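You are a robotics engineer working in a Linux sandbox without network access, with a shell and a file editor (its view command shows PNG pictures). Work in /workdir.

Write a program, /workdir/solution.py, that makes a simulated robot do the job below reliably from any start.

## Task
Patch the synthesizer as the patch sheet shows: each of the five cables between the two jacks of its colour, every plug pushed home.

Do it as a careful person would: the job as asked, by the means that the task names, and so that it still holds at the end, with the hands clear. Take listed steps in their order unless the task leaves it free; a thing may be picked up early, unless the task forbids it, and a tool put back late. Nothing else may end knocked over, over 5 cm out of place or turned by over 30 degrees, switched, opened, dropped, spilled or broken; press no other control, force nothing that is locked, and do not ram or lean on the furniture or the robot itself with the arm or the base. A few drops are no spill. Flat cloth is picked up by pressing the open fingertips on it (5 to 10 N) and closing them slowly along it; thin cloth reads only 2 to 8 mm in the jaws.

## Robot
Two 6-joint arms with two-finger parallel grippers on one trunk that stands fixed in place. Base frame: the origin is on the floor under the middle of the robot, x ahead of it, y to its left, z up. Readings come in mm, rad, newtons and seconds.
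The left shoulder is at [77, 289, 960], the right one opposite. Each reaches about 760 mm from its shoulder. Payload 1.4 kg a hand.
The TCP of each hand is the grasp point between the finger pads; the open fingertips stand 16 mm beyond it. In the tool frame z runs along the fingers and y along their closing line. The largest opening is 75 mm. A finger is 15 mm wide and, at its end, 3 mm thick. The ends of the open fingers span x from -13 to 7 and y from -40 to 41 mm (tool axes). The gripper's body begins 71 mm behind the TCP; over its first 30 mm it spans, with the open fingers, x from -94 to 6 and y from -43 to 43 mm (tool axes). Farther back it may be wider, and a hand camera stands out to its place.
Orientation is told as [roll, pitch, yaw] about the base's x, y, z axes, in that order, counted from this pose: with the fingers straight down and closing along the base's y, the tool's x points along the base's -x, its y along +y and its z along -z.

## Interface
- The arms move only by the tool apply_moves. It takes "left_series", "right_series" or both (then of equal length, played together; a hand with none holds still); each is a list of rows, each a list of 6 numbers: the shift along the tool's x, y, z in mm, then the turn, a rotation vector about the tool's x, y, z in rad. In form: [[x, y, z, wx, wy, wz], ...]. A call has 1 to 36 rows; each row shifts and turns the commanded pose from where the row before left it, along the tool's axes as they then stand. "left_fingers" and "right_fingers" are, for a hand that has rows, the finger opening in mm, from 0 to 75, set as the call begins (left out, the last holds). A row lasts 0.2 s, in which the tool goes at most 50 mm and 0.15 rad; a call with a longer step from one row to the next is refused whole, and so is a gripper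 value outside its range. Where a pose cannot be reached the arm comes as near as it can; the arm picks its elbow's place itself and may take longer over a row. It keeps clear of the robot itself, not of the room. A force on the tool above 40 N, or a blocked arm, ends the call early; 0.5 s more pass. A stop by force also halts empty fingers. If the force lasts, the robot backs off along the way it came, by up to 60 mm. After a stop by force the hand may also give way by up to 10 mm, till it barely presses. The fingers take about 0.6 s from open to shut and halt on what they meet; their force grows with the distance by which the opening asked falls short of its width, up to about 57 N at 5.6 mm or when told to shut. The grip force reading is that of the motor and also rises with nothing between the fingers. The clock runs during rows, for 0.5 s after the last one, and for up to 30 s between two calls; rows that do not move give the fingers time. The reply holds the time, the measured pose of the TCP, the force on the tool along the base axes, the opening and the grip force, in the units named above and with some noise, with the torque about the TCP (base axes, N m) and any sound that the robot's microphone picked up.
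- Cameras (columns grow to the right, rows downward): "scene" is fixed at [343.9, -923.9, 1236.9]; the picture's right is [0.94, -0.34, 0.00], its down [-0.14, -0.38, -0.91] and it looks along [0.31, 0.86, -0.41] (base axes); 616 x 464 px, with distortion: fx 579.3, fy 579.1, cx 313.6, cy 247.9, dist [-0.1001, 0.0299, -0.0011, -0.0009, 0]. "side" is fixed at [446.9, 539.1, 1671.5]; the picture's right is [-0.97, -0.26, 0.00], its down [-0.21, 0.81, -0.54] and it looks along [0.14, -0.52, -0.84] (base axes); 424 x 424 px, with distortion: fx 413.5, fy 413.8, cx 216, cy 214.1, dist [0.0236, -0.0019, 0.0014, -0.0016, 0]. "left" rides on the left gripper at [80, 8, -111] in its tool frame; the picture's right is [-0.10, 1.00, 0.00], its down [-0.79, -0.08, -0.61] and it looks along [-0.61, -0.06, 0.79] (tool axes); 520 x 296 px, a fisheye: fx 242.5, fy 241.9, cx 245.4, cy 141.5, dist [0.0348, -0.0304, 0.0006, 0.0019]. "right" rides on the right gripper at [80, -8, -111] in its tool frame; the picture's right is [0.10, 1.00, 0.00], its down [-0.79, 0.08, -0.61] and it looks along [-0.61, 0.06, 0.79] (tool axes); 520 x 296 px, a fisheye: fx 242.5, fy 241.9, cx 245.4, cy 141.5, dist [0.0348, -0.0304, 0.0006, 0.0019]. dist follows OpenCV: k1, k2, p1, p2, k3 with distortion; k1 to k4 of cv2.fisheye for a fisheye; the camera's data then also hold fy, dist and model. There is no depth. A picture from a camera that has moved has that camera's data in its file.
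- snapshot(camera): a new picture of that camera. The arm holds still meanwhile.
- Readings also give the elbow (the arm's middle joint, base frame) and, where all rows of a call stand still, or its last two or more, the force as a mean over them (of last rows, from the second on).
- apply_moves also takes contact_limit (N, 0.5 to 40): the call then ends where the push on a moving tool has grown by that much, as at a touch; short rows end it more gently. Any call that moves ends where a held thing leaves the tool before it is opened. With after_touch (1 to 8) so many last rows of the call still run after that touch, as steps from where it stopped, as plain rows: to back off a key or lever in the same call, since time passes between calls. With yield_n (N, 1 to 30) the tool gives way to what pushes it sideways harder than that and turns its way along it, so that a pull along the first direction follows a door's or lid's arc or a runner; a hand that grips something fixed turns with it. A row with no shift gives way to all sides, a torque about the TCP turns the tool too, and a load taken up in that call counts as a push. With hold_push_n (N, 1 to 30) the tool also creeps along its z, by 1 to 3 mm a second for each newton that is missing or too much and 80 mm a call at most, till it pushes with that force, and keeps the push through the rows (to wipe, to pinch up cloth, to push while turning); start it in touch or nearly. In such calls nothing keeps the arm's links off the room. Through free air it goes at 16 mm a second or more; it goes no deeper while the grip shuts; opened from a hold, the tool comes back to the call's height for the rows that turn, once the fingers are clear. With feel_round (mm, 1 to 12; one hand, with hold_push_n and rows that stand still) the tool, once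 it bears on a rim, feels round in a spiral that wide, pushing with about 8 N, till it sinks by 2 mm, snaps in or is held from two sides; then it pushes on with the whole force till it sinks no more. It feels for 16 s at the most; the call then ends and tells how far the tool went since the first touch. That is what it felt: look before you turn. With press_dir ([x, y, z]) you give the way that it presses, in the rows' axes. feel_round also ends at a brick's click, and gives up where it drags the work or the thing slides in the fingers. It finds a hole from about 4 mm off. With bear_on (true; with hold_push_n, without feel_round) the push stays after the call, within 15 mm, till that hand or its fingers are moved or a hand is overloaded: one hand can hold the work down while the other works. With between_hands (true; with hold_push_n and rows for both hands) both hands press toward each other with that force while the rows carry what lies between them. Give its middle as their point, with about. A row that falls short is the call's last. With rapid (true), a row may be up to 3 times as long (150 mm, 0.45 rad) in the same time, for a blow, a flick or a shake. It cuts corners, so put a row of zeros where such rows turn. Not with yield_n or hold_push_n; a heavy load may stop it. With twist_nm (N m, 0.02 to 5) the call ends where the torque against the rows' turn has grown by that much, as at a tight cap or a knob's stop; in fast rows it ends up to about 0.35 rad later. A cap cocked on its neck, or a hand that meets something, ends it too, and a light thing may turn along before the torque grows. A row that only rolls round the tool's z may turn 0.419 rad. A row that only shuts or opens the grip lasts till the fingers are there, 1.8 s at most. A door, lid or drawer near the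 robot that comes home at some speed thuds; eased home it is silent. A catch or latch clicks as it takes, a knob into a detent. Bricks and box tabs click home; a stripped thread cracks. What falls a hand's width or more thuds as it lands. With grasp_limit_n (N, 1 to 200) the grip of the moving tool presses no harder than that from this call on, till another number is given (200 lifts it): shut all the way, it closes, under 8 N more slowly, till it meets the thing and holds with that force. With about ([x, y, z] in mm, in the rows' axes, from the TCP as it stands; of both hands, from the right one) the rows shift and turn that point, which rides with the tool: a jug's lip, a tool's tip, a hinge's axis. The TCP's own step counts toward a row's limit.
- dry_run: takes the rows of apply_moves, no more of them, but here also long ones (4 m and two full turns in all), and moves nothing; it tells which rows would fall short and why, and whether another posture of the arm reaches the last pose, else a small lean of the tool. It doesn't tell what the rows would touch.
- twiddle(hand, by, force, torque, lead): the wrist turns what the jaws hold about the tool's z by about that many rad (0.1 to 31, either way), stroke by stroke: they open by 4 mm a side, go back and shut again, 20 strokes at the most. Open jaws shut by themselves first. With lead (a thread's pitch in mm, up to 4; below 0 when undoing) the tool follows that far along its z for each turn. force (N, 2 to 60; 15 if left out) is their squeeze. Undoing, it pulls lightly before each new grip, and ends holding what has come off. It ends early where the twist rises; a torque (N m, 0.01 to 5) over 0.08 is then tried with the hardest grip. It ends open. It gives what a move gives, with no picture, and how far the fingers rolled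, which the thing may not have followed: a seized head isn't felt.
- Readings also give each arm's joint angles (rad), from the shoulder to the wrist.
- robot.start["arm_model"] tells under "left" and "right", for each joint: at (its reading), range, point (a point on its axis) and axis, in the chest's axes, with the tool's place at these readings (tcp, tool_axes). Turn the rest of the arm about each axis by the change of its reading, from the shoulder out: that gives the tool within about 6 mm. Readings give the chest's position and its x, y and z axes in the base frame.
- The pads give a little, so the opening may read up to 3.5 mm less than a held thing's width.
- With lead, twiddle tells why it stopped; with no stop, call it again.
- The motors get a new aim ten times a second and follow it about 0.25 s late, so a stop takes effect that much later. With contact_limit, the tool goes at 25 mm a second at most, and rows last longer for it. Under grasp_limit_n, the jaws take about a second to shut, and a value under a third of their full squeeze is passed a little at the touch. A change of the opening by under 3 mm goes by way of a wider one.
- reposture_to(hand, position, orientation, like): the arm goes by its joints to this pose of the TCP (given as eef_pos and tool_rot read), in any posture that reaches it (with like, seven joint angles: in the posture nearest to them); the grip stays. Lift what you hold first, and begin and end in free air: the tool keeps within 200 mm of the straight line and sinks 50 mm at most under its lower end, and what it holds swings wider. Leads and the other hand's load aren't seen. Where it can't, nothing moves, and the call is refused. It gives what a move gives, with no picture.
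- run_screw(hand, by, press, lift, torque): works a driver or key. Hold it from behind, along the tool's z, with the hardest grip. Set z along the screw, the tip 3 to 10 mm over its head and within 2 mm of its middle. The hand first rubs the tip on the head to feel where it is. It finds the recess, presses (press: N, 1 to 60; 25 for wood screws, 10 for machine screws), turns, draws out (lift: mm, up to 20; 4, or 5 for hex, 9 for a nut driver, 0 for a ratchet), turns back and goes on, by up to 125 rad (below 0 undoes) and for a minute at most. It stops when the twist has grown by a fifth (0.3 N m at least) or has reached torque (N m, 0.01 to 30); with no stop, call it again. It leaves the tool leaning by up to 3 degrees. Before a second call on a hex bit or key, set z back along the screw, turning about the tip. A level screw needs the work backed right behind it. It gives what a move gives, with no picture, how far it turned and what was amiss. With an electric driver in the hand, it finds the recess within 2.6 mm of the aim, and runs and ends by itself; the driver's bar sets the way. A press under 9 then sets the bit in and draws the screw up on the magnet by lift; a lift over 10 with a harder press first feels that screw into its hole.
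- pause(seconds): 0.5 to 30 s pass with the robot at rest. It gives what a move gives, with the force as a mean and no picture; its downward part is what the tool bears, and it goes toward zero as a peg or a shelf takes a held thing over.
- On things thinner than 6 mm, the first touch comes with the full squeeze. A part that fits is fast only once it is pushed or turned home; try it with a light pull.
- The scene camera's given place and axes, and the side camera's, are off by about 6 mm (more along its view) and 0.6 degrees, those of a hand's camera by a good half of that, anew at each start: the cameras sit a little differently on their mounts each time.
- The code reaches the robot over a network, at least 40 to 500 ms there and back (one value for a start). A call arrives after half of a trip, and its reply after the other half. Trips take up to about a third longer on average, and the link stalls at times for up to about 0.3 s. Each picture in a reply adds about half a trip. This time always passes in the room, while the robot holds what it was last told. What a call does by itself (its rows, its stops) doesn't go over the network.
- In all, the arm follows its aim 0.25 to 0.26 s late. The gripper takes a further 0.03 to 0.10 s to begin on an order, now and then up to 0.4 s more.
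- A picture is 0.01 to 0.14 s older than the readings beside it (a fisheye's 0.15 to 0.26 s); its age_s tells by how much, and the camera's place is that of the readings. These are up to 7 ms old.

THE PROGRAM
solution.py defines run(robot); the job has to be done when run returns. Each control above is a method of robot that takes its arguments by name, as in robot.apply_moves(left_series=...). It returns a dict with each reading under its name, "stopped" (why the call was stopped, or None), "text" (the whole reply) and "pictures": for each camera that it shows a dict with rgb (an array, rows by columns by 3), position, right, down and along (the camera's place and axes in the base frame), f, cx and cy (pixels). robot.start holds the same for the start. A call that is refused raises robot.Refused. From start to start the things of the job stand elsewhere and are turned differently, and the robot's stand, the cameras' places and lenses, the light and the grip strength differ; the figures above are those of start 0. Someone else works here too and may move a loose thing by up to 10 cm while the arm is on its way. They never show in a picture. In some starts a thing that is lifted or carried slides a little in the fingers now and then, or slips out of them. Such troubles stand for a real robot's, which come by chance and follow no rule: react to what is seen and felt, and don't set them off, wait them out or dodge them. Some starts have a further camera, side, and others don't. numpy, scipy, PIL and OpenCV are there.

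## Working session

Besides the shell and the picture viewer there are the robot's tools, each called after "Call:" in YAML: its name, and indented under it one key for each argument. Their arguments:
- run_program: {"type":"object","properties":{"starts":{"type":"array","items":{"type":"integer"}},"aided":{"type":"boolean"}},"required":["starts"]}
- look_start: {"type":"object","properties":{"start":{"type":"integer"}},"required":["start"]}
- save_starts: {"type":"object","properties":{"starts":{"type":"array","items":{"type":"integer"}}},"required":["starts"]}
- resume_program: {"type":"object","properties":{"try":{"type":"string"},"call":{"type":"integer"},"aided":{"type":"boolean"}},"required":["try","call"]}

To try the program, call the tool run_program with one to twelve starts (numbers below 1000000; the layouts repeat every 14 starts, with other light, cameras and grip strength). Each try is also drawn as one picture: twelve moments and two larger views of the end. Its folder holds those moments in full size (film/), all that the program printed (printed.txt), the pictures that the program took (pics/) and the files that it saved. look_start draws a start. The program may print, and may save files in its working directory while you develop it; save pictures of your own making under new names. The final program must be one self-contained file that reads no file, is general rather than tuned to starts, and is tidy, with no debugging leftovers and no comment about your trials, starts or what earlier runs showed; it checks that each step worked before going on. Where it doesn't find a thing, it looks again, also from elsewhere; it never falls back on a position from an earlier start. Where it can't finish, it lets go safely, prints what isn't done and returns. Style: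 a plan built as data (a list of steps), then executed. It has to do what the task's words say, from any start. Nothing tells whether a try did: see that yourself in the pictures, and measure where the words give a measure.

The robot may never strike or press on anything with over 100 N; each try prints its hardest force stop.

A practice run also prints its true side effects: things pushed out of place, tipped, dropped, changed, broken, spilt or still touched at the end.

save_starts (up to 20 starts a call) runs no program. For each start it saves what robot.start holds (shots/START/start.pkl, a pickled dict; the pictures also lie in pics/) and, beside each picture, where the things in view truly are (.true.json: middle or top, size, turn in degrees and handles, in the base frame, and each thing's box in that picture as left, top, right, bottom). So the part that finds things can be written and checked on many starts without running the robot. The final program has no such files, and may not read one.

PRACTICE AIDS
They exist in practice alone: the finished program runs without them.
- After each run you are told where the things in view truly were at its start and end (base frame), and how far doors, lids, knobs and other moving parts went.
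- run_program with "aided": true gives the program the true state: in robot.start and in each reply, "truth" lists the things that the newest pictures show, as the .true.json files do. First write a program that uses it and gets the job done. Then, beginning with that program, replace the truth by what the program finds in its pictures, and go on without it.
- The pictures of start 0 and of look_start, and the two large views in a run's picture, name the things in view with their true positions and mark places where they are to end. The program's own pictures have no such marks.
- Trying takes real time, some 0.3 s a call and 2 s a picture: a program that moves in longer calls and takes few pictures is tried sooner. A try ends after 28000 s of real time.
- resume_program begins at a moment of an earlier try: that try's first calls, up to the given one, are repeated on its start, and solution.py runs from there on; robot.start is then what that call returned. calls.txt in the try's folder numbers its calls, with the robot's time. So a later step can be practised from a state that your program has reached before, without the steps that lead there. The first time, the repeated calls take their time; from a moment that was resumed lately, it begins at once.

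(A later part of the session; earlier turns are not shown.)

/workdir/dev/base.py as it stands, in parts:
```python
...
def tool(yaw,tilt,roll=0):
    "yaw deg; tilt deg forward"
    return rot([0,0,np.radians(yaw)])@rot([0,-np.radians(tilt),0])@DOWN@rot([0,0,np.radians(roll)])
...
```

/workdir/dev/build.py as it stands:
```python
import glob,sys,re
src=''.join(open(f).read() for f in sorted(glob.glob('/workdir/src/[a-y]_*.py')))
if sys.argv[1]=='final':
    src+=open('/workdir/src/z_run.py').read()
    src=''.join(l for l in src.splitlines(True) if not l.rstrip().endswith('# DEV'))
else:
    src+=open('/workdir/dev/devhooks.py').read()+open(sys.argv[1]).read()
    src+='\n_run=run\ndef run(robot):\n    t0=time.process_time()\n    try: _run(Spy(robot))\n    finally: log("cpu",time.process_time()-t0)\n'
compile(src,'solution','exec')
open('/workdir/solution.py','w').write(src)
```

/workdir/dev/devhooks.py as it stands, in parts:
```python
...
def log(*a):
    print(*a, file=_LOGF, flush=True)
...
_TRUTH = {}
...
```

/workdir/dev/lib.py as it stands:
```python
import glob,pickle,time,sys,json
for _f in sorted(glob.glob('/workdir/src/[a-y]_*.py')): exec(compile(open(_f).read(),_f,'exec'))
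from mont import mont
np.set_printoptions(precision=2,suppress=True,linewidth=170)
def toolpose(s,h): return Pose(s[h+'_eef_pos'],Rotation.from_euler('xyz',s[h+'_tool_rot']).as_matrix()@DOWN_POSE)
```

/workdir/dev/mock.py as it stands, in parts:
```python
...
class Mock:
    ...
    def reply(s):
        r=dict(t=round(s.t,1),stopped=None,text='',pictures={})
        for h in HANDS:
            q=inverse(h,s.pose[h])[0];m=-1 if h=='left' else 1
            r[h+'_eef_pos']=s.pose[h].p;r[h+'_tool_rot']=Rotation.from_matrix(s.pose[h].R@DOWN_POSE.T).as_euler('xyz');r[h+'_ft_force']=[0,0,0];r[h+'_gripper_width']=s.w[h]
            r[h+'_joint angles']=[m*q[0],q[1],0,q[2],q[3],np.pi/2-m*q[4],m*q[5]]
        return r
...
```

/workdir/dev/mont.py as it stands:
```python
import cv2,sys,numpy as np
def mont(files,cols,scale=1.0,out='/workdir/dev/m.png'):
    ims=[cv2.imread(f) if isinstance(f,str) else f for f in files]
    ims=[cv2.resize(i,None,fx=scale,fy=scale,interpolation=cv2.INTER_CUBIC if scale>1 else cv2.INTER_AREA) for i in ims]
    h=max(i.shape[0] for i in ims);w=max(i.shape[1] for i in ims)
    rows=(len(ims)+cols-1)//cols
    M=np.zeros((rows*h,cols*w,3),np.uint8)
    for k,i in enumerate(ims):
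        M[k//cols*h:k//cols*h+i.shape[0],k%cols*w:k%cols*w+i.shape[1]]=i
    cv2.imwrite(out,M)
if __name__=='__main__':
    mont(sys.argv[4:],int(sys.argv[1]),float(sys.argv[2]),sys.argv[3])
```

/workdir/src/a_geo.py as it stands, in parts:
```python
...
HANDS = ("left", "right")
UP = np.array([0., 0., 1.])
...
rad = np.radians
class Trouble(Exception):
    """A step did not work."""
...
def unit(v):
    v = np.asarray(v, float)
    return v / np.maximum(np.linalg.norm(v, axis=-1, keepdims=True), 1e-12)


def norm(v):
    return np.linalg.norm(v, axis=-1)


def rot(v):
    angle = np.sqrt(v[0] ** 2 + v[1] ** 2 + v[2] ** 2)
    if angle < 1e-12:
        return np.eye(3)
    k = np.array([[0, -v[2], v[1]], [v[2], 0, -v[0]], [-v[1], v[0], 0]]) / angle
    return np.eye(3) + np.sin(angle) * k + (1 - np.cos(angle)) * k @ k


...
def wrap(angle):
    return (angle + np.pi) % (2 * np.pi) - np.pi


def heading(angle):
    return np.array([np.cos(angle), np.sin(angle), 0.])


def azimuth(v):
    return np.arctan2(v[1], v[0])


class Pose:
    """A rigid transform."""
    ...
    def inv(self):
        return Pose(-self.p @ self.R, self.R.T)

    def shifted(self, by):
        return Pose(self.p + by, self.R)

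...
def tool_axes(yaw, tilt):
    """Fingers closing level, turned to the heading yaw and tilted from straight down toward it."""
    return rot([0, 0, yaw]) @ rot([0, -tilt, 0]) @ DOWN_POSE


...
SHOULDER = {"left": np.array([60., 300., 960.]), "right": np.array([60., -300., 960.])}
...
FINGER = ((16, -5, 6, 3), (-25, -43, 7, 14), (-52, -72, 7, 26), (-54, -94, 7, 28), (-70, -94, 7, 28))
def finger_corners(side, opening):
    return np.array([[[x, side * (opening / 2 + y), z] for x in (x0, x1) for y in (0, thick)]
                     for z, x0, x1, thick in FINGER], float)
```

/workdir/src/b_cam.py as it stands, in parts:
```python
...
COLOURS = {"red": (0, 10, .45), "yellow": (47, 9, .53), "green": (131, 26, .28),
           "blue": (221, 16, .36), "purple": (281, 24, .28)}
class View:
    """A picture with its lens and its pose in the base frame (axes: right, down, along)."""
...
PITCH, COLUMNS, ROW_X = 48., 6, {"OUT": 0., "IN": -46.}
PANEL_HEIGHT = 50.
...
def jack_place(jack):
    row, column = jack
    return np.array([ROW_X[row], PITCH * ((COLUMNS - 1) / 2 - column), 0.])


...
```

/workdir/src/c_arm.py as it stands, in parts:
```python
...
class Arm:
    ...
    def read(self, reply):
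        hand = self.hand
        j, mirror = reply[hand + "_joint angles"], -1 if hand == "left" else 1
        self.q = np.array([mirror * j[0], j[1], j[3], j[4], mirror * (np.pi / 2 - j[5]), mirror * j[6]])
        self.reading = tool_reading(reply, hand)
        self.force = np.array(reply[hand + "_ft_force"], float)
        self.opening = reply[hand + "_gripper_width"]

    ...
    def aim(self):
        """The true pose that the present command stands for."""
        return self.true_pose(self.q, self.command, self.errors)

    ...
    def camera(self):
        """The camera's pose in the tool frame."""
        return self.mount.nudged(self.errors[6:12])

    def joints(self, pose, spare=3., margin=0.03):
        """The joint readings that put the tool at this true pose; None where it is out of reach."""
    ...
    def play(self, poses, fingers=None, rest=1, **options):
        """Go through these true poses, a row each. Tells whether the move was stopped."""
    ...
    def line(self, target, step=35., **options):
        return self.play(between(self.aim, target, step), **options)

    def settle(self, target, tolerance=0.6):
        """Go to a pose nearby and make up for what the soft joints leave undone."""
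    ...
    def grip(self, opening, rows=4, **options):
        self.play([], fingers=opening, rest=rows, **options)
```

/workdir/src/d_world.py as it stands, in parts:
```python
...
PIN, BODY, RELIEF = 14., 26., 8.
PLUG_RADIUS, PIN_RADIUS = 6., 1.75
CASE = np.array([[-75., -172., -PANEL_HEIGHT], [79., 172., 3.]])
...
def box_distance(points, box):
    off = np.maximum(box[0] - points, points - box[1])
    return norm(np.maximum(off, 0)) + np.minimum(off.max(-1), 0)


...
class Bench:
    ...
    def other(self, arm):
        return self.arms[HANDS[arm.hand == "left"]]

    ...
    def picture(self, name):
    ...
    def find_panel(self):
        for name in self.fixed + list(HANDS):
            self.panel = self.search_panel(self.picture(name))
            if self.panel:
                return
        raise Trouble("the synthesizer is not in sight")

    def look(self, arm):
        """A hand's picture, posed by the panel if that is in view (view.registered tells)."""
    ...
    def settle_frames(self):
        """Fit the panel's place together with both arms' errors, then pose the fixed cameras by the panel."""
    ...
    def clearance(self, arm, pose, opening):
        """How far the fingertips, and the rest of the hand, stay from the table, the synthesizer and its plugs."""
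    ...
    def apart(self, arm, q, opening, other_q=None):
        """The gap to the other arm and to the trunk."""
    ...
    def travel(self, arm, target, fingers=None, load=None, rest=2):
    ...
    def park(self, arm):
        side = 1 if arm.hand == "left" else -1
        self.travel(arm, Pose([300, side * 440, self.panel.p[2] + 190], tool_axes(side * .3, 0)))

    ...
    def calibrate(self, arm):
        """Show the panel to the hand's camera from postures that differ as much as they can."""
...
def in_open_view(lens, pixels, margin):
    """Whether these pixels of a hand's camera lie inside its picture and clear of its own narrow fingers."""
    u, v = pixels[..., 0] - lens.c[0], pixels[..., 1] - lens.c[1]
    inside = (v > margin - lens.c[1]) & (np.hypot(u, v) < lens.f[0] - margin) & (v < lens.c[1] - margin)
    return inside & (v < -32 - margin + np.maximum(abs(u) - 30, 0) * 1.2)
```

```bash
cd /workdir; cat > src/f_plan.py <<'E'

# ---------------------------------------------------------------- grasps
# A plug's pose has its origin at the pin's tip and its z axis toward the cable. In a grasp its y axis is the
# closing line, and lean is the angle from the pin to the fingers (above 0 with the camera on the pin's side).

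FINGERS_FROM = 22.
STEEP, FLATTEST = rad(60), rad(75)
NARROW, WIDE = 17., 26.


def plug_pose(tip, back, roll=0.):
    """With no roll, the y axis is level and the x axis points down."""
    across = unit(np.cross(UP, back)) if abs(back[2]) < .999 else np.array([0., 1., 0.])
    across = rot(np.asarray(back) * roll) @ across
    return Pose(tip, np.array([np.cross(across, back), across, back]).T)


def in_hand(lean, bite=PLUG_RADIUS):
    """A plug's pose in the tool frame when the fingertips reach past its axis by bite."""
    axes, side = rot([0, np.pi + lean, 0]), np.sign(lean)
    corners = finger_corners(1, 0)[0] @ axes
    return Pose(axes @ [side * ((side * corners[:, 0]).max() - bite), 0, corners[:, 2].min() - FINGERS_FROM], axes)


class Grasp:
    """A way for an arm to hold a plug where it lies."""

    def __init__(self, bench, arm, tip, back, lean, roll=0., radius=PLUG_RADIUS):
        self.arm, self.lean, self.roll = arm, lean, roll
        self.plug = plug_pose(tip, back, roll + np.pi * (lean < 0))
        tips = np.concatenate([finger_corners(side, 2 * radius)[0] for side in (-1, 1)])
        tips = self.plug @ in_hand(lean).inv() @ tips
        self.height = (tips[:, 2] - bench.ground(self.plug @ [0, 0, FINGERS_FROM + 5])).min()
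        self.bite = PLUG_RADIUS + min(self.height, 0) / max(abs(self.plug.R[2, 0]), .3)
        self.held = in_hand(lean, self.bite)
        self.tool = self.plug @ self.held.inv()
        self.away = -np.sign(lean) * self.plug.R[:, 0]

    def hover(self, height=30.):
        """A pose to come from and to go back to, pitched as little as the wrist allows."""
        for pitch in rad([0, 6, 12, 18]):
            for way in (self.away, -self.tool.R[:, 2]):
                pose = (self.tool @ Pose(R=rot([0, -pitch, 0]))).shifted(height * way)
                if self.arm.joints(pose) is not None:
                    return pose
        return None


class Planner(Bench):
    """Chooses how to take, lay down and put in plugs."""

    def ground(self, point):
        local = self.panel.inv() @ point
        over_case = np.all((local[:2] > CASE[0, :2]) & (local[:2] < CASE[1, :2]))
        return self.panel.p[2] if over_case else self.mat

    def room_for(self, grasp, opening):
        """The hand's least clearance in this grasp; below 0 if the arm cannot take it."""
        arm = grasp.arm
        if grasp.bite < 0.5 or arm.joints(grasp.tool) is None:
            return -1
        on_case = self.ground(grasp.tool.p) > self.mat
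        tips, rest = self.clearance(arm, grasp.tool.shifted(5 * on_case * UP), opening)
        room = min(3 * tips - 3, rest - 7)
        return room if room < 0 or grasp.hover() else -1

    def seat_pose(self, arm, held, jack):
        """The plug's best pose at the jack's mouth for this hold, with its cost; or None."""
        place, best = self.panel @ jack_place(jack), None
        front = azimuth(self.panel.R[:, 0])
        for turn in rad(np.arange(-75, 76, 7.5)):
            mouth = Pose(place, rot([0, 0, front + turn]))
            home, high = (mouth.shifted(h * UP) @ held.inv() for h in (-PIN, 50))
            q = arm.joints(home, 10, .1)
            if q is None or arm.joints(high, 5, .06) is None:
                continue
            tips, rest = self.clearance(arm, home, 20)
            if min(tips + 2, rest) > 4:
                cost = abs(turn) + .7 * abs(q[4]) + 6 / min(rest, 25) + 3 / min(tips + 2, 9)
                if best is None or cost < best[1]:
                    best = (mouth, cost)
        return best

    def choose_grasp(self, tip, back, jack, radius=PLUG_RADIUS):
        """The best way to take a plug, and whether it can go into the jack as it is then held."""
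        options, seats = [], {}
        rolls = np.arange(-40, 41, 5) if abs(back[2]) < .5 else np.arange(-180, 180, 15)
        for arm, sign, lean, roll in itertools.product(self.arms.values(), (1, -1), range(40, 141, 5), rolls):
            if norm(tip - SHOULDER[arm.hand]) > 800:
                continue
            grasp = Grasp(self, arm, tip, back, sign * rad(lean), rad(roll), radius)
            room = self.room_for(grasp, WIDE)
            if room < 0:
                continue
            key = (arm.hand, grasp.lean)
            if key not in seats:
                seats[key] = 0 < grasp.lean < FLATTEST + .01 and self.seat_pose(arm, in_hand(grasp.lean), jack)
            direct = bool(seats[key]) and grasp.bite > 4
            cost = (PLUG_RADIUS - grasp.bite) + 8 / (min(room, 30) + 3)
            cost += seats[key][1] + 6 * abs(grasp.lean - STEEP) if direct else 6 + abs(grasp.lean - rad(80))
            options.append((cost, direct, grasp))
        if not options:
            return None, False
        cost, direct, grasp = min(options, key=lambda option: option[0])
        log(f"grasp {grasp.arm.hand} lean {np.degrees(grasp.lean):.0f} roll {np.degrees(grasp.roll):.0f} bite {grasp.bite:.1f} direct {direct} cost {cost:.1f} of {len(options)}")  # DEV
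        return grasp, direct

    def choose_stage(self, grasp, jack, anchor, others):
        """Where to lay a held plug so that it can be taken steeply: the grasps for laying down and taking."""
        start, options = grasp.plug @ [0, 0, FINGERS_FROM], []
        for x, y, turn in itertools.product(range(-105, 130, 20), range(-390, 391, 20), rad(np.arange(-180, 180, 15))):
            middle, back = self.panel @ [x, y, PLUG_RADIUS - PANEL_HEIGHT], heading(turn)
            if box_distance(np.array([x, y, -20]), CASE) < 28 or any(norm(middle - p) < 35 for p in others):
                continue
            cost = norm(middle - start) / 60 + 1.2 * abs(wrap(turn - azimuth(grasp.plug.R[:, 2])))
            if anchor is not None:
                needed = norm(middle + 60 * back - anchor) + 90
                cost += max(needed - 260, 0) / 25 + 99 * (needed > 350)
            options.append((cost, middle - FINGERS_FROM * back, back))
        options.sort(key=lambda option: option[0])
        seats = {(hand, lean): self.seat_pose(arm, in_hand(lean), jack)
                 for hand, arm in self.arms.items() for lean in (STEEP, rad(67), FLATTEST)}
        best = (50, None, None)
        for cost, tip, back in options:
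            if cost > best[0]:
                break
            lay = None
            for (hand, lean), seat in seats.items():
                extra = seat and seat[1] + 6 * (lean - STEEP) + 2 * (hand != grasp.arm.hand)
                if not seat or cost + extra > best[0]:
                    continue
                take = Grasp(self, self.arms[hand], tip, back, lean)
                if take.arm.joints(take.tool, 8, .07) is None or self.room_for(take, WIDE) < 3:
                    continue
                lay = lay or Grasp(self, grasp.arm, tip, back, grasp.lean)
                if self.room_for(lay, WIDE) > 3:
                    best = (cost + extra, lay, take)
        if best[1]:  # DEV
            log(f"stage cost {best[0]:.1f} at {self.panel.inv() @ best[1].plug.p} heading {np.degrees(azimuth(best[1].plug.R[:, 2])):.0f} take {best[2].arm.hand} {np.degrees(best[2].lean):.0f}")  # DEV
        return best[1:]
E
cat > /tmp/t.py <<'E'
import sys; sys.path.insert(0,'/workdir/dev')
from mock import *
import lib
lib.log=print
SHEET=dict(yellow=(0,0),red=(1,2),purple=(2,5),blue=(3,4),green=(4,3))
HOME=dict(yellow=[(-53,218),(-53,262)],red=[(-53,313),(-53,357)],green=[(-53,-218),(-53,-262)],blue=[(-53,-313),(-53,-357)],purple=[(165,-80),(209,-80)])
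for st in map(int,sys.argv[1:]):
    m=Mock(st);b=Planner(m);b.panel=m.panel
    for c,ps in HOME.items():
        for p in ps:
            back=b.panel.R@([0,1,0] if c=='purple' else [1,0,0]);tip=b.panel@np.r_[p,-44]-24*back
            t=time.time();print(st,c,p,end=' ');g,d=b.choose_grasp(tip,back,('OUT',SHEET[c][0]))
            if g and not d:
                others=[b.panel@np.r_[q,-44] for qs in HOME.values() for q in qs if q!=p]
                print('      ',end='');b.choose_stage(g,('OUT',SHEET[c][0]),None,others)
            print('       t',round(time.time()-t,1))
E
python3 /tmp/t.py 2
```

```text
2 yellow (-53, 218) grasp left lean 75 roll -10 bite 4.5 direct True cost 5.7 of 147
       t 0.4
2 yellow (-53, 262) grasp left lean 75 roll 0 bite 6.0 direct True cost 3.5 of 223
       t 0.4
2 red (-53, 313) grasp left lean 75 roll 0 bite 6.0 direct True cost 3.6 of 211
       t 0.4
2 red (-53, 357) grasp left lean 75 roll 0 bite 6.0 direct True cost 3.6 of 203
       t 0.4
2 green (-53, -218) grasp right lean 75 roll 10 bite 4.5 direct True cost 5.6 of 130
       t 0.4
2 green (-53, -262) grasp right lean 75 roll 0 bite 6.0 direct True cost 3.5 of 197
       t 0.4
2 blue (-53, -313) grasp right lean 75 roll 0 bite 6.0 direct True cost 3.5 of 201
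       t 0.3
2 blue (-53, -357) grasp right lean 75 roll -5 bite 5.2 direct True cost 4.3 of 196
       t 0.2
2 purple (165, -80) grasp right lean 115 roll -25 bite 2.4 direct False cost 10.9 of 26
      stage cost 5.7 at [  35. -352.  -44.] heading 90 take right 60
       t 1.3
2 purple (209, -80) grasp right lean 120 roll -35 bite 1.0 direct False cost 12.1 of 3
      stage cost 6.1 at [  35. -352.  -44.] heading 90 take right 60
       t 1.2
```

```bash
cd /workdir; cat >> src/f_plan.py <<'E'

    def lookout(self, arm, holder, tool, spot):
        """A pose from which this arm's camera sees the spot under the other hand from the side; or None."""
        lens, options = View(arm.hand, self.robot.start["pictures"][arm.hand]), []
        outward = azimuth(spot - SHOULDER[arm.hand])
        places = spot + np.array(list(itertools.product(range(-180, 121, 30), range(-210, 211, 30), (85, 115))))
        jacks = self.panel @ [jack_place(j) for j in itertools.product(ROW_X, range(COLUMNS))]
        for yaw, tilt in itertools.product(outward + rad(np.arange(-60, 61, 15)), rad([0, 15, 30, 45])):
            axes = tool_axes(yaw, tilt)
            eyes, turn = places + axes @ arm.camera.p, axes @ arm.camera.R
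            seen = in_open_view(lens, lens.lens((spot - eyes) @ turn), 35)
            shown = in_open_view(lens, lens.lens((jacks - eyes[:, None]) @ turn), 15).sum(1)
            sideways = abs(unit(spot - eyes) @ tool.R[:, 1])
            worth = (sideways + .2) / norm(spot - eyes) * np.minimum(shown, 8) * seen * (shown >= 5)
            options += [(worth[i], Pose(places[i], axes), eyes[i]) for i in np.flatnonzero(worth)]
        q = holder.joints(tool, 0, 0)
        for _, pose, eye in sorted(options, key=lambda option: -option[0]):
            mine = arm.joints(pose, 10, .1)
            if mine is None or inside_hand(tool.inv() @ np.linspace(spot, eye, 60), 12, 3).any():
                continue
            if self.apart(arm, mine, 0, q) > 25 and min(self.clearance(arm, pose, 0)) > 35:
                return pose
        return None
E
python3 - <<'E'
p='/workdir/src/a_geo.py';s=open(p).read()
s+='''

def inside_hand(points, opening, margin):
    """Which points (tool frame) lie in the fingers or the gripper's body."""
    x, y, z = np.moveaxis(points, -1, 0)
    levels, backs, fronts, thick = np.array(FINGER[::-1], float).T
    inner = np.where(z > levels[0], opening / 2 - margin, -1)
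    return ((z < levels[-1] + margin) & (z > -200) & (x < np.interp(z, levels, fronts) + margin)
            & (x > np.interp(z, levels, backs) - 1.4 * margin)
            & (abs(y) > inner) & (abs(y) < opening / 2 + np.interp(z, levels, thick) + margin))
'''
open(p,'w').write(s)
E
cat > dev/truth.py <<'E'
def truths(name):
    return [t for t in _TRUTH['last'] if t['name']==name]
_TP={}
def true_panel(b):
    t=truths('desk synthesizer')
    if t: _TP['p']=Pose(np.array(t[0]['centre'])+[0,0,17],rot([0,0,rad(t[0]['yaw']+90)]))@Pose([-2,0,0])
    return _TP['p']
def true_plugs_now(b,colour):
    F=b.panel@true_panel(b).inv();out=[]
    for t in truths(colour+' patch plug'):
        a,k=rad(t['yaw']+90),rad(t['tilt']);back=F.R@(heading(a)*np.sin(k)+UP*np.cos(k))
        out.append((F@np.array(t['centre'],float)-24*back,back,t))
    return out
def show(b,p):
    return f"tip {b.panel.inv()@p[0]} yaw {p[2]['yaw']} tilt {p[2]['tilt']}"
def true_plugs(b,colour,cams,want=lambda ps:len(ps)==2):
    out=[]
    for cam in cams:
        if cam in HANDS: b.look(b.arms[cam])
        else: b.picture(cam)
        for p in true_plugs_now(b,colour):
            if not any(norm(p[0]-o[0])<4 for o in out): out.append(p)
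        if want(out): break
    log('TRUE',colour,[show(b,p) for p in out]);return out
E
cat > dev/exp3.py <<'E'
exec(open('/workdir/dev/truth.py').read()) if False else None
ORDER=[('yellow',[('OUT',0),('IN',0)]),('red',[('OUT',1),('IN',2)]),('green',[('OUT',4),('IN',3)]),('blue',[('OUT',3),('IN',4)]),('purple',[('OUT',2),('IN',5)])]
def press(arm,g,extra=3):
    arm.line(g.tool.shifted(8*g.away),step=12);arm.line(g.tool.shifted(-extra*UP*(g.height<1.5)),step=4,rest=2)
def one(b,colour,jack,relay):
    cams=b.fixed[::-1]
    def loose(ps): return [p for p in ps if not any(norm(p[0]-b.panel@jack_place(j))<16 and p[2]['tilt']<20 for j in b.seated)]
    ps=loose(true_plugs(b,colour,cams+list(HANDS)))
    if not ps: raise Trouble('no plug')
    ps.sort(key=lambda p:-abs((b.panel.inv()@p[0])[1])+(b.panel.inv()@p[0])[0])
    tip,back,_=ps[0]
    g,direct=b.choose_grasp(tip,back,jack)
    if g is None: raise Trouble('no grasp')
    arm=g.arm;other=b.other(arm)
    b.park(other)
    b.travel(arm,g.hover(),fingers=WIDE);b.look(arm)
    press(arm,g);arm.grip(0,5);b.look(arm)
    def held(cams):
        ps=true_plugs(b,colour,cams,lambda ps:any(norm(p[0]-arm.pose.p)<45 for p in ps))
        ps=[p for p in ps if norm(p[0]-arm.pose.p)<45]
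        if ps: log('   INHAND tip',arm.pose.inv()@ps[0][0],'model',g.held.p,'lean',np.degrees(np.arctan2(-ps[0][1]@arm.pose.R[:,0],-ps[0][1]@arm.pose.R[:,2])),np.degrees(g.lean))
        return ps[0] if ps else None
    arm.line(g.hover(),rest=2)
    held([arm.hand])
    if arm.opening<5: raise Trouble('missed')
    if not direct or (relay and g.lean>STEEP+.1):
        anchor=[b.panel@jack_place(j) for j,c in b.seated.items() if c==colour]
        others=[p[0]+24*p[1] for c in COLOURS for p in _ALL.get(c,[]) if c not in b.seated.values() and norm(p[0]-tip)>10]
        lay,take=b.choose_stage(g,jack,anchor[0] if anchor else None,others)
        if lay is None: raise Trouble('no stage')
        b.travel(arm,lay.hover(),load=g.held.p)
        press(arm,lay,1);held([arm.hand])
        arm.grip(NARROW,4);held([arm.hand])
        if take.arm is not arm: raise Trouble('other arm')
        n=int(abs(take.lean-lay.lean)/.07)+1
        arm.play([Grasp(b,arm,lay.plug.p,lay.plug.R[:,2],l).tool.shifted(.5*UP) for l in np.linspace(lay.lean,take.lean,n+1)[1:]]+[take.tool.shifted(-3*UP)],rest=2)
        g=take;held([arm.hand])
        arm.grip(0,5);arm.line(g.hover(),rest=2);held([arm.hand])
    mouth,_=b.seat_pose(arm,g.held,jack)
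    at=lambda h:mouth.shifted(h*UP)@g.held.inv()
    log('mouth yaw',np.degrees(azimuth(mouth.R[:,0])))
    b.travel(arm,at(45),load=g.held.p);b.look(arm)
    lk=b.lookout(other,arm,at(6),mouth.p+12*UP)
    if lk: b.travel(other,lk,fingers=0)
    arm.line(at(12),step=12);arm.settle(at(6))
    p=held([arm.hand]);p2=held([other.hand]+cams);p=p or p2
    if p: log('   BLIND ERROR',p[0]-mouth.p-6*UP)
    down=[float(v) for v in -UP@arm.pose.R]
    arm.settle(at(2),1)
    arm.play([],rest=10,hold_push_n=_F[0],press_dir=down,feel_round=4);log(arm.reply['text'][-600:])
    p=held([other.hand]+cams);b.look(arm)
    arm.grip(NARROW+5,4)
    b.seated[jack]=colour
    arm.line(arm.aim@Pose([0,0,-25]),step=10);arm.line(arm.aim.shifted(50*UP-15*heading(azimuth(mouth.R[:,0]))),rest=2)
    b.look(arm);true_plugs(b,colour,[other.hand])
    b.park(other);b.park(arm)
_ALL={};_F=[15]
def run(robot):
    b=Planner(robot);b.find_panel();true_panel(b)
    L,R=b.arms['left'],b.arms['right']
    b.park(L);b.calibrate(R);b.park(R);b.calibrate(L);b.settle_frames();b.park(L)
    for cam in b.fixed[::-1][:1]:
        b.picture(cam)
        for c in COLOURS: _ALL[c]=true_plugs_now(b,c)
    for k,(colour,jacks) in enumerate(ORDER):
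        for jack in jacks:
            log('=========',colour,jack)
            try: one(b,colour,jack,k in(1,2))
            except Trouble as e:
                log('TROUBLE',e)
                for arm in (L,R):
                    arm.grip(30)
                    try: b.park(arm)
                    except Trouble as e: log('TROUBLE',e)
    for cam in b.fixed: b.picture(cam)
E
cd dev; sed -i "s#src+=open('/workdir/dev/devhooks.py').read()#src+=open('/workdir/dev/devhooks.py').read()+open('/workdir/dev/truth.py').read()#" build.py; sed -i 1d exp3.py; python3 build.py exp3.py
cat > /tmp/t.py <<'E'
import sys; sys.path.insert(0,'/workdir/dev')
from mock import *
import lib
lib.log=print
m=Mock(0);b=Planner(m);b.panel=m.panel
for hand in HANDS:
  for jack in (('OUT',0),('IN',0),('OUT',2),('IN',3),('IN',5)):
    arm=b.arms[hand];h=in_hand(STEEP);s=b.seat_pose(arm,h,jack)
    if not s: print(hand,jack,None);continue
    t=time.time();lk=b.lookout(b.other(arm),arm,s[0].shifted(6*UP)@h.inv(),s[0].p+12*UP)
    print(hand,jack,np.degrees(azimuth(s[0].R[:,0])).round(),round(s[1],1),lk and (lk.p-s[0].p,(lk@b.other(arm).camera).p-s[0].p),round(time.time()-t,1))
E
python3 /tmp/t.py
```

```text
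left ('OUT', 0) 0.0 1.0 (array([ -30., -180.,   97.]), array([   5.2, -310.9,  118.8])) 0.0
left ('IN', 0) 0.0 1.0 (array([  30., -150.,   97.]), array([ -89. , -189.3,  153.1])) 0.0
left ('OUT', 2) 0.0 1.1 (array([ 60., -90.,  97.]), array([   8.7, -215.5,  118.8])) 0.0
left ('IN', 3) 0.0 1.2 (array([ 90., -60.,  97.]), array([  35.3, -184. ,  118.8])) 0.0
left ('IN', 5) 0.0 1.2 (array([ 90., -60.,  97.]), array([  45.8, -188.2,  118.8])) 0.0
right ('OUT', 0) 0.0 1.2 (array([90., 60., 97.]), array([ 44.3, 187.4, 118.6])) 0.0
right ('IN', 0) 0.0 1.2 (array([90., 60., 97.]), array([ 49. , 189. , 118.6])) 0.0
right ('OUT', 2) 0.0 1.1 (array([90., 60., 97.]), array([ 32.2, 182.4, 118.6])) 0.0
right ('IN', 3) 0.0 1.1 (array([ 60., 120.,  97.]), array([-41.1, 210. , 118.6])) 0.0
right ('IN', 5) 0.0 1.0 (array([ 30., 150.,  97.]), array([-88.2, 191.3, 152.8])) 0.0
```

Call:
run_program:
  starts: [0]
  aided: true

```text
start 0: the program ran to its end; ended at 539 s after 310 calls; force stops 0; side effects: none; picture: runs/008_start0/film.png
truly, at the start (base frame, mm): red patch cable middle [582.0, 330.0, 746.0]; red patch plug middle [473.0, 352.0, 750.0], turned -90.0 degrees; red patch plug middle [473.0, 308.0, 750.0], turned -90.0 degrees; yellow patch cable middle [582.0, 235.0, 746.0]; yellow patch plug middle [473.0, 257.0, 750.0], turned -90.0 degrees; yellow patch plug middle [473.0, 213.0, 750.0], turned -90.0 degrees; green patch cable middle [582.0, -245.0, 746.0]; green patch plug middle [473.0, -223.0, 750.0], turned -90.0 degrees; green patch plug middle [473.0, -267.0, 750.0], turned -90.0 degrees; blue patch cable middle [582.0, -340.0, 746.0]; blue patch plug middle [473.0, -318.0, 750.0], turned -90.0 degrees; blue patch plug middle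 [473.0, -362.0, 750.0], turned -90.0 degrees; purple patch cable middle [713.0, 24.0, 746.0]; purple patch plug middle [691.0, -85.0, 750.0], turned 0.0 degrees; purple patch plug middle [735.0, -85.0, 750.0], turned 0.0 degrees; desk synthesizer middle [528.0, -5.0, 777.0], turned -90.0 degrees
truly, at the end (base frame, mm): red patch cable middle [588.0, 142.0, 820.0]; red patch plug middle [527.0, 68.0, 813.0], turned -80.0 degrees; red patch plug middle [514.0, 215.0, 750.0], turned 29.0 degrees; yellow patch cable middle [573.0, 156.0, 823.0]; yellow patch plug middle [525.0, 115.0, 806.0], turned -84.0 degrees; yellow patch plug middle [467.0, 192.0, 756.0], turned -61.0 degrees; green patch cable middle [586.0, -211.0, 762.0]; green patch plug middle [486.0, -196.0, 750.0], turned -81.0 degrees; green patch plug middle [541.0, -121.0, 803.0], turned -151.0 degrees; blue patch cable middle [534.0, -141.0, 807.0]; blue patch plug middle [482.0, -240.0, 750.0], turned 118.0 degrees; blue patch plug middle [526.0, -29.0, 811.0], turned -100.0 degrees; purple patch cable middle [617.0, -87.0, 792.0]; purple patch plug middle [498.0, -122.0, 802.0], turned 5.0 degrees; purple patch plug middle [784.0, -103.0, 743.0], turned 85.0 degrees
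```

```bash
cd /workdir; grep -v -E "^\[pic|^look|^errors|^left_|^right_|^chest|^t:" runs/008_start0/log.txt | awk '!/  (left|right) t=/ || /hold_push/' | cut -c1-260 | head -150
```

```text
search scene 12
panel [525.   -9.2 795.5] -0.7052363060744021 rms 0.49675411944509285
========= yellow ('OUT', 0)
TRUE yellow ['tip [-77. 262. -44.] yaw -90.0 tilt 90', 'tip [-77. 218. -44.] yaw -90.0 tilt 90']
grasp left lean 75 roll -5 bite 5.2 direct True cost 4.2 of 202
TRUE yellow ['tip [-73.9 264.  -18.1] yaw -90.0 tilt 85', 'tip [-77. 217. -44.] yaw -90.0 tilt 90']
   INHAND tip [27.7  0.5 18.3] model [27.9  0.  19.4] lean 76.19185819983198 75.0
mouth yaw -0.7052363060744021
TRUE yellow ['tip [  0.6 120.    6. ] yaw -87.0 tilt 1', 'tip [-68.1 183.8 -49. ] yaw -29.0 tilt 60']
   INHAND tip [25.7  0.3 19.8] model [27.9  0.  19.4] lean 75.79191261234118 75.0
TRUE yellow ['tip [  0.6 120.    6. ] yaw -87.0 tilt 1', 'tip [-68.1 183.8 -49. ] yaw -29.0 tilt 60']
   INHAND tip [25.7  0.3 19.8] model [27.9  0.  19.4] lean 75.79191261234118 75.0
   BLIND ERROR [ 0.6 -0.   0. ]
   TEXT ['the left tool went since the first touch: [-3.1, 1.8, -6.5]', 'heard: snap', 'stopped in row 10 (left hand): it sank and bears again, or is held from two sides; the commanded pose is now the measured one']
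  left t=85.0 rows=10 at=[511.6 112.4 812.2] err=[ -3.7   1.6 -18.1] F=[-2.1  1.4  8.3] w=10.6 {'hold_push_n': 15, 'press_dir': [0.964982659380708, 0.0018855103243865417, 0.26230690411301444], 'feel_round': 4} stopped in row 10 (left hand): it sank and bears a
7]
left joints allow a turn about the tool's z of: [2.269, -1.222]
the left tool went since the first touch: [-3.1, 1.8, -6.5]
heard: snap
stopped in row 10 (left hand): it sank and bears again, or is held from two sides; the commanded pose is now the measured one
TRUE yellow ['tip [ -2.  121.  -11.9] yaw -87.0 tilt 5', 'tip [-73.3 191.9 -49.6] yaw -57.0 tilt 61']
   INHAND tip [26.   1.6 17.4] model [27.9  0.  19.4] lean 85.61520961410582 75.0
TRUE yellow ['tip [  0.7 120.  -12. ] yaw -86.0 tilt 1', 'tip [-72.7 191.8 -49.4] yaw -56.0 tilt 59']
========= yellow ('IN', 0)
TRUE yellow ['tip [  0.7 120.  -12. ] yaw -86.0 tilt 1', 'tip [-72.7 191.8 -49.4] yaw -56.0 tilt 59']
grasp left lean 60 roll -45 bite 6.0 direct True cost 1.3 of 61
TRUE yellow ['tip [  0.7 120.  -12. ] yaw -86.0 tilt 1', 'tip [-72.7 185.6 -49.3] yaw -53.0 tilt 62']
TROUBLE missed
========= red ('OUT', 1)
TRUE red ['tip [-70.8 358.3 -44. ] yaw -90.0 tilt 90', 'tip [-71.5 314.3 -44. ] yaw -90.0 tilt 90']
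grasp left lean 80 roll 0 bite 6.0 direct False cost 6.2 of 190
TRUE red ['tip [-69.7 360.7 -17.6] yaw -91.0 tilt 91', 'tip [-71.5 313.3 -44. ] yaw -90.0 tilt 90']
   INHAND tip [24.7  2.8 12.9] model [28.4  0.  15.8] lean 79.98333794119327 80.0
stage cost 2.4 at [-56.2 368.9 -44. ] heading -60 take left 60
TRUE red ['tip [-56.2 373.4 -43.6] yaw -148.0 tilt 91', 'tip [-71.3 316.3 -44. ] yaw -97.0 tilt 90']
   INHAND tip [30.2  5.7 13.2] model [28.4  0.  15.8] lean 80.20654684103036 80.0
TRUE red ['tip [-67.8 367.7 -43.6] yaw -127.0 tilt 91', 'tip [-71.3 316.3 -44. ] yaw -97.0 tilt 90']
   INHAND tip [30.2 -6.3 13.6] model [28.4  0.  15.8] lean 79.62811026110258 80.0
TRUE red ['tip [-65.8 368.2 -38.2] yaw -126.0 tilt 99', 'tip [-71.3 316.3 -44. ] yaw -97.0 tilt 90']
   INHAND tip [29.1 -6.5 21.3] model [25.3  0.  26.6] lean 68.17672873132028 59.99999999999999
TRUE red ['tip [-59.2 373.7 -22.1] yaw -145.0 tilt 85', 'tip [-69.8 319.7 -44. ] yaw -103.0 tilt 90']
   INHAND tip [29.   2.8 29.8] model [25.3  0.  26.6] lean 59.749984168233354 59.99999999999999
mouth yaw -0.7052363060744021
TRUE red ['tip [ 1.  73.2  1. ] yaw -100.0 tilt 3', 'tip [-15.5 220.2 -47.8] yaw 30.0 tilt 76']
   INHAND tip [26.7 -0.8 30.2] model [25.3  0.  26.6] lean 61.66517004323317 59.99999999999999
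TRUE red ['tip [ 1.  73.2  1. ] yaw -100.0 tilt 3', 'tip [-15.9 220.  -47.8] yaw 29.0 tilt 76']
   INHAND tip [26.7 -0.8 30.2] model [25.3  0.  26.6] lean 61.66517004323317 59.99999999999999
   BLIND ERROR [ 1.1  1.2 -5. ]
   TEXT ['the left tool went since the first touch: [-0.4, -0.4, -6.9]', 'stopped in row 10 (left hand): it sank and bears again, or is held from two sides; the commanded pose is now the measured one']
  left t=168.9 rows=10 at=[517.1  62.8 828. ] err=[ 2.2  1.  -3.5] F=[-3.7  1.5  2.3] w=10.6 {'hold_push_n': 15, 'press_dir': [0.8544828856200251, -0.02087879235163422, 0.5190597983011331], 'feel_round': 4} stopped in row 10 (left hand): it sank and bears agai
, 0.9, 0.3]
left joints allow a turn about the tool's z of: [2.443, -1.745]
the left tool went since the first touch: [-0.4, -0.4, -6.9]
stopped in row 10 (left hand): it sank and bears again, or is held from two sides; the commanded pose is now the measured one
TRUE red ['tip [-0.1 72.5 -4.8] yaw -97.0 tilt 8', 'tip [ -8.3 223.2 -44. ] yaw 48.0 tilt 90']
   INHAND tip [29.6  0.5 24.2] model [25.3  0.  26.6] lean 71.96965135299581 59.99999999999999
TRUE red ['tip [ 0.6 72.1 -4.9] yaw -93.0 tilt 4', 'tip [ -8.3 223.2 -44. ] yaw 48.0 tilt 90']
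========= red ('IN', 2)
TRUE red ['tip [ 0.6 72.1 -4.9] yaw -93.0 tilt 4', 'tip [ -8.3 223.2 -44. ] yaw 48.0 tilt 90']
grasp left lean -45 roll 0 bite 6.0 direct False cost 8.5 of 127
TRUE red ['tip [ 0.6 73.  -4.9] yaw -88.0 tilt 4', 'tip [ -7.2 227.1 -16.6] yaw 48.0 tilt 91']
   INHAND tip [-20.6   4.3  31.2] model [-19.3   0.   32.8] lean -46.75703694604306 -45.0
stage cost 3.6 at [  1.  188.8 -44. ] heading 105 take left 60
TRUE red ['tip [ 0.6 72.9 -4.9] yaw -87.0 tilt 4', 'tip [  2.4 194.1 -43.6] yaw 17.0 tilt 91']
   INHAND tip [-18.7   3.5  28.9] model [-19.3   0.   32.8] lean -46.47932260801541 -45.0
TRUE red ['tip [ 0.6 72.9 -4.9] yaw -85.0 tilt 4', 'tip [  3.1 199.  -44. ] yaw 29.0 tilt 90']
   INHAND tip [-14.1   8.2  25.3] model [-19.3   0.   32.8] lean -45.49923548083305 -45.0
TROUBLE the left arm cannot reach its way
========= green ('OUT', 4)
TRUE green ['tip [ -80.8 -216.6  -44. ] yaw -90.0 tilt 90', 'tip [ -81.6 -260.6  -44. ] yaw -90.0 tilt 90']
grasp right lean 75 roll 0 bite 6.0 direct True cost 3.6 of 208
TRUE green ['tip [ -80.8 -216.6  -44. ] yaw -90.0 tilt 90', 'tip [ -82.6 -260.6  -16.6] yaw -90.0 tilt 91']
   INHAND tip [29.1  0.8 21.4] model [28.1  0.  18.6] lean 76.76498601028987 75.0
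stage cost 2.4 at [-100.7 -254.6  -44. ] heading -45 take right 60
TRUE green ['tip [ -78.3 -201.6  -44. ] yaw -120.0 tilt 90', 'tip [-101.  -253.9  -41.6] yaw -133.0 tilt 91']
   INHAND tip [29.1  0.8 20. ] model [28.1  0.  18.6] lean 76.79080767871208 75.0
TRUE green ['tip [ -79.3 -202.6  -44. ] yaw -120.0 tilt 90', 'tip [-103.8 -257.1  -45.1] yaw -126.0 tilt 85']
   INHAND tip [28.3 -3.5 23. ] model [28.1  0.  18.6] lean 70.7642264356845 75.0
TRUE green ['tip [ -79.3 -202.6  -44. ] yaw -120.0 tilt 90', 'tip [-103.8 -257.2  -45.5] yaw -126.0 tilt 84']
   INHAND tip [26.4 -5.1 29. ] model [25.3  0.  26.6] lean 55.27872580654548 59.99999999999999
TRUE green ['tip [ -78.3 -202.6  -44. ] yaw -120.0 tilt 90', 'tip [-103.9 -251.8  -14.3] yaw -133.0 tilt 87']
   INHAND tip [28.5 -0.6 30.6] model [25.3  0.  26.6] lean 57.93212945959996 59.99999999999999
mouth yaw -0.7052363060744021
TRUE green ['tip [ -31.8 -167.4  -49. ] yaw 144.0 tilt 68', 'tip [  5.5 -72.2   6. ] yaw -83.0 tilt 3']
   INHAND tip [22.9  0.6 30.1] model [25.3  0.  26.6] lean 63.559049505312885 59.99999999999999
TRUE green ['tip [ -31.8 -167.4  -49. ] yaw 144.0 tilt 68', 'tip [  5.5 -72.2   6. ] yaw -83.0 tilt 3']
   INHAND tip [22.9  0.6 30.1] model [25.3  0.  26.6] lean 63.559049505312885 59.99999999999999
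   BLIND ERROR [ 5.5 -0.3  0. ]
   TEXT ['the right tool went since the first touch: [-9.3, -5.7, -2.5]']
  right t=275.3 rows=10 at=[504.8 -87.4 825.9] err=[-8.5 -8.6 -5.1] F=[1.4 1.2 6.9] w=10.6 {'hold_push_n': 15, 'press_dir': [0.8710175827559549, 0.008674157850660844, 0.4911752533623361], 'feel_round': 4} None 
elbow: [294.1, 217.1, 1092.1]
right joints allow a turn about the tool's z of: [1.745, -2.269]
the right tool went since the first touch: [-9.3, -5.7, -2.5]
TRUE green ['tip [ -38.8 -164.9  -49. ] yaw 164.0 tilt 68', 'tip [ -5.1 -76.3   1.3] yaw -83.0 tilt 9']
   INHAND tip [21.7 -0.1 24.1] model [25.3  0.  26.6] lean 76.9642118468084 59.99999999999999
TRUE green ['tip [ -67.2 -185.9  -44. ] yaw -85.0 tilt 90', 'tip [-14.2 -66.1   3.4] yaw -136.0 tilt 74']
TROUBLE the right arm fell short
========= green ('IN', 3)
TRUE green ['tip [ -67.2 -185.9  -44. ] yaw -85.0 tilt 90', 'tip [-14.2 -66.1   3.4] yaw -136.0 tilt 74']
TROUBLE no grasp
========= blue ('OUT', 3)
TRUE blue ['tip [ -82.5 -311.6  -44. ] yaw -90.0 tilt 90', 'tip [ -82.2 -355.6  -44. ] yaw -90.0 tilt 90']
grasp right lean 75 roll 0 bite 6.0 direct True cost 3.6 of 205
TRUE blue ['tip [ -82.5 -311.6  -44. ] yaw -90.0 tilt 90', 'tip [ -83.2 -353.1  -18. ] yaw -91.0 tilt 90']
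   INHAND tip [25.3  1.7 16.4] model [28.1  0.  18.6] lean 74.75167784333264 75.0
mouth yaw -0.7052363060744021
TRUE blue ['tip [ -31.4 -217.3  -48.4] yaw 147.0 tilt 72', 'tip [ -0.8 -21.9  13. ] yaw -93.0 tilt 1']
   INHAND tip [20.8  3.2 16.8] model [28.1  0.  18.6] lean 75.54772731441791 75.0
TRUE blue ['tip [ -31.4 -217.3  -48.4] yaw 147.0 tilt 72', 'tip [ -0.8 -21.9  13. ] yaw -93.0 tilt 1']
   INHAND tip [20.8  3.2 16.8] model [28.1  0.  18.6] lean 75.54772731441791 75.0
   BLIND ERROR [-0.8  2.1  7. ]
   TEXT ['the right tool went since the first touch: [-3.8, -5.0, -9.6]', 'stopped in row 10 (right hand): it sank and bears again, or is held from two sides; the commanded pose is now the measured one']
  right t=343.1 rows=10 at=[511.7 -36.4 810.7] err=[ -8.2  -3.  -21.4] F=[-3.  -1.3  2.4] w=10.8 {'hold_push_n': 15, 'press_dir': [0.9638652021660109, -0.00034716644682153435, 0.26639022416172276], 'feel_round': 4} stopped in row 10 (right hand): it sank and b
 -1.3, 2.4]
right joints allow a turn about the tool's z of: [1.745, -2.269]
the right tool went since the first touch: [-3.8, -5.0, -9.6]
stopped in row 10 (right hand): it sank and bears again, or is held from two sides; the commanded pose is now the measured one
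TRUE blue ['tip [ -33.  -215.3  -48.4] yaw 152.0 tilt 72', 'tip [ -3.  -25.8  -7.9] yaw -93.0 tilt 6']
   INHAND tip [20.3 -1.1 15. ] model [28.1  0.  18.6] lean 83.1375019018993 75.0
TRUE blue ['tip [ -33.  -215.3  -48.4] yaw 152.0 tilt 72', 'tip [ -0.8 -23.9  -7. ] yaw -95.0 tilt 1']
========= blue ('IN', 4)
TRUE blue ['tip [ -33.  -215.3  -48.4] yaw 152.0 tilt 72', 'tip [ -0.8 -23.9  -7. ] yaw -95.0 tilt 1']
grasp right lean 60 roll -15 bite 6.0 direct True cost 1.3 of 205
TRUE blue ['tip [ -32.  -215.2  -48.4] yaw 143.0 tilt 72', 'tip [ -0.8 -23.9  -7. ] yaw -95.0 tilt 1']
TROUBLE missed
========= purple ('OUT', 2)
TRUE purple ['tip [ 164.2 -106.8  -44. ] yaw 0.0 tilt 90', 'tip [ 207.2 -107.6  -44. ] yaw 0.0 tilt 90']
grasp right lean 125 roll -25 bite 2.4 direct False cost 11.0 of 14
TRUE purple ['tip [ 147.7 -108.6  -22. ] yaw -1.0 tilt 90', 'tip [ 208.2 -107.6  -44. ] yaw 0.0 tilt 90']
   INHAND tip [22.9  1.4 -0.6] model [22.6  0.   1.4] lean 124.85394802589764 125.00000000000001
stage cost 5.8 at [  35.3 -352.   -44. ] heading 90 take right 60
TRUE purple ['tip [  29.4 -347.5  -44. ] yaw 1.0 tilt 90', 'tip [288.4 -84.5 -55.8] yaw 106.0 tilt 81']
   INHAND tip [17.   2.5  0.9] model [22.6  0.   1.4] lean 124.39912994597576 125.00000000000001
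TRUE purple ['tip [  19.1 -342.7  -45.3] yaw -27.0 tilt 87', 'tip [288.  -82.3 -55.8] yaw 109.0 tilt 81']
   INHAND tip [13.4 12.7  4.5] model [22.6  0.   1.4] lean 120.61550239695276 125.00000000000001
TRUE purple ['tip [  22.7 -341.5  -44. ] yaw -23.0 tilt 90', 'tip [288.  -81.3 -55.8] yaw 109.0 tilt 81']
   INHAND tip [11.8 12.3 21.5] model [25.3  0.  26.6] lean 58.45670640297925 59.99999999999999
TRUE purple ['tip [  24.1 -343.3  -20.4] yaw -7.0 tilt 89', 'tip [288.  -81.3 -55.8] yaw 109.0 tilt 81']
   INHAND tip [11.   6.4 25.2] model [25.3  0.  26.6] lean 57.49557816177699 59.99999999999999
mouth yaw -0.7052363060744021
TRUE purple ['tip [ 5.9 24.6 16.1] yaw -49.0 tilt 5', 'tip [265.  -93.2 -52.8] yaw 65.0 tilt 71']
   INHAND tip [11.6  0.4 25.8] model [25.3  0.  26.6] lean 62.77027669862639 59.99999999999999
TRUE purple ['tip [ 5.9 24.6 16.1] yaw -49.0 tilt 5', 'tip [265.2 -92.8 -52.8] yaw 66.0 tilt 71']
   INHAND tip [11.6  0.4 25.8] model [25.3  0.  26.6] lean 62.77027669862639 59.99999999999999
   BLIND ERROR [ 5.9  0.5 10.1]
   TEXT ['the right tool went since the first touch: [2.2, -0.6, -2.4]']
  right t=446.2 rows=10 at=[514.6  18.1 814.2] err=[ -1.7   3.6 -23.1] F=[5.8 1.1 5.8] w=9.7 {'hold_push_n': 15, 'press_dir': [0.8566145401547122, 0.011549112340465963, 0.5158276336138643], 'feel_round': 4} None 
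59]
right joints allow a turn about the tool's z of: [1.571, -2.443]
the right tool went since the first touch: [2.2, -0.6, -2.4]
```

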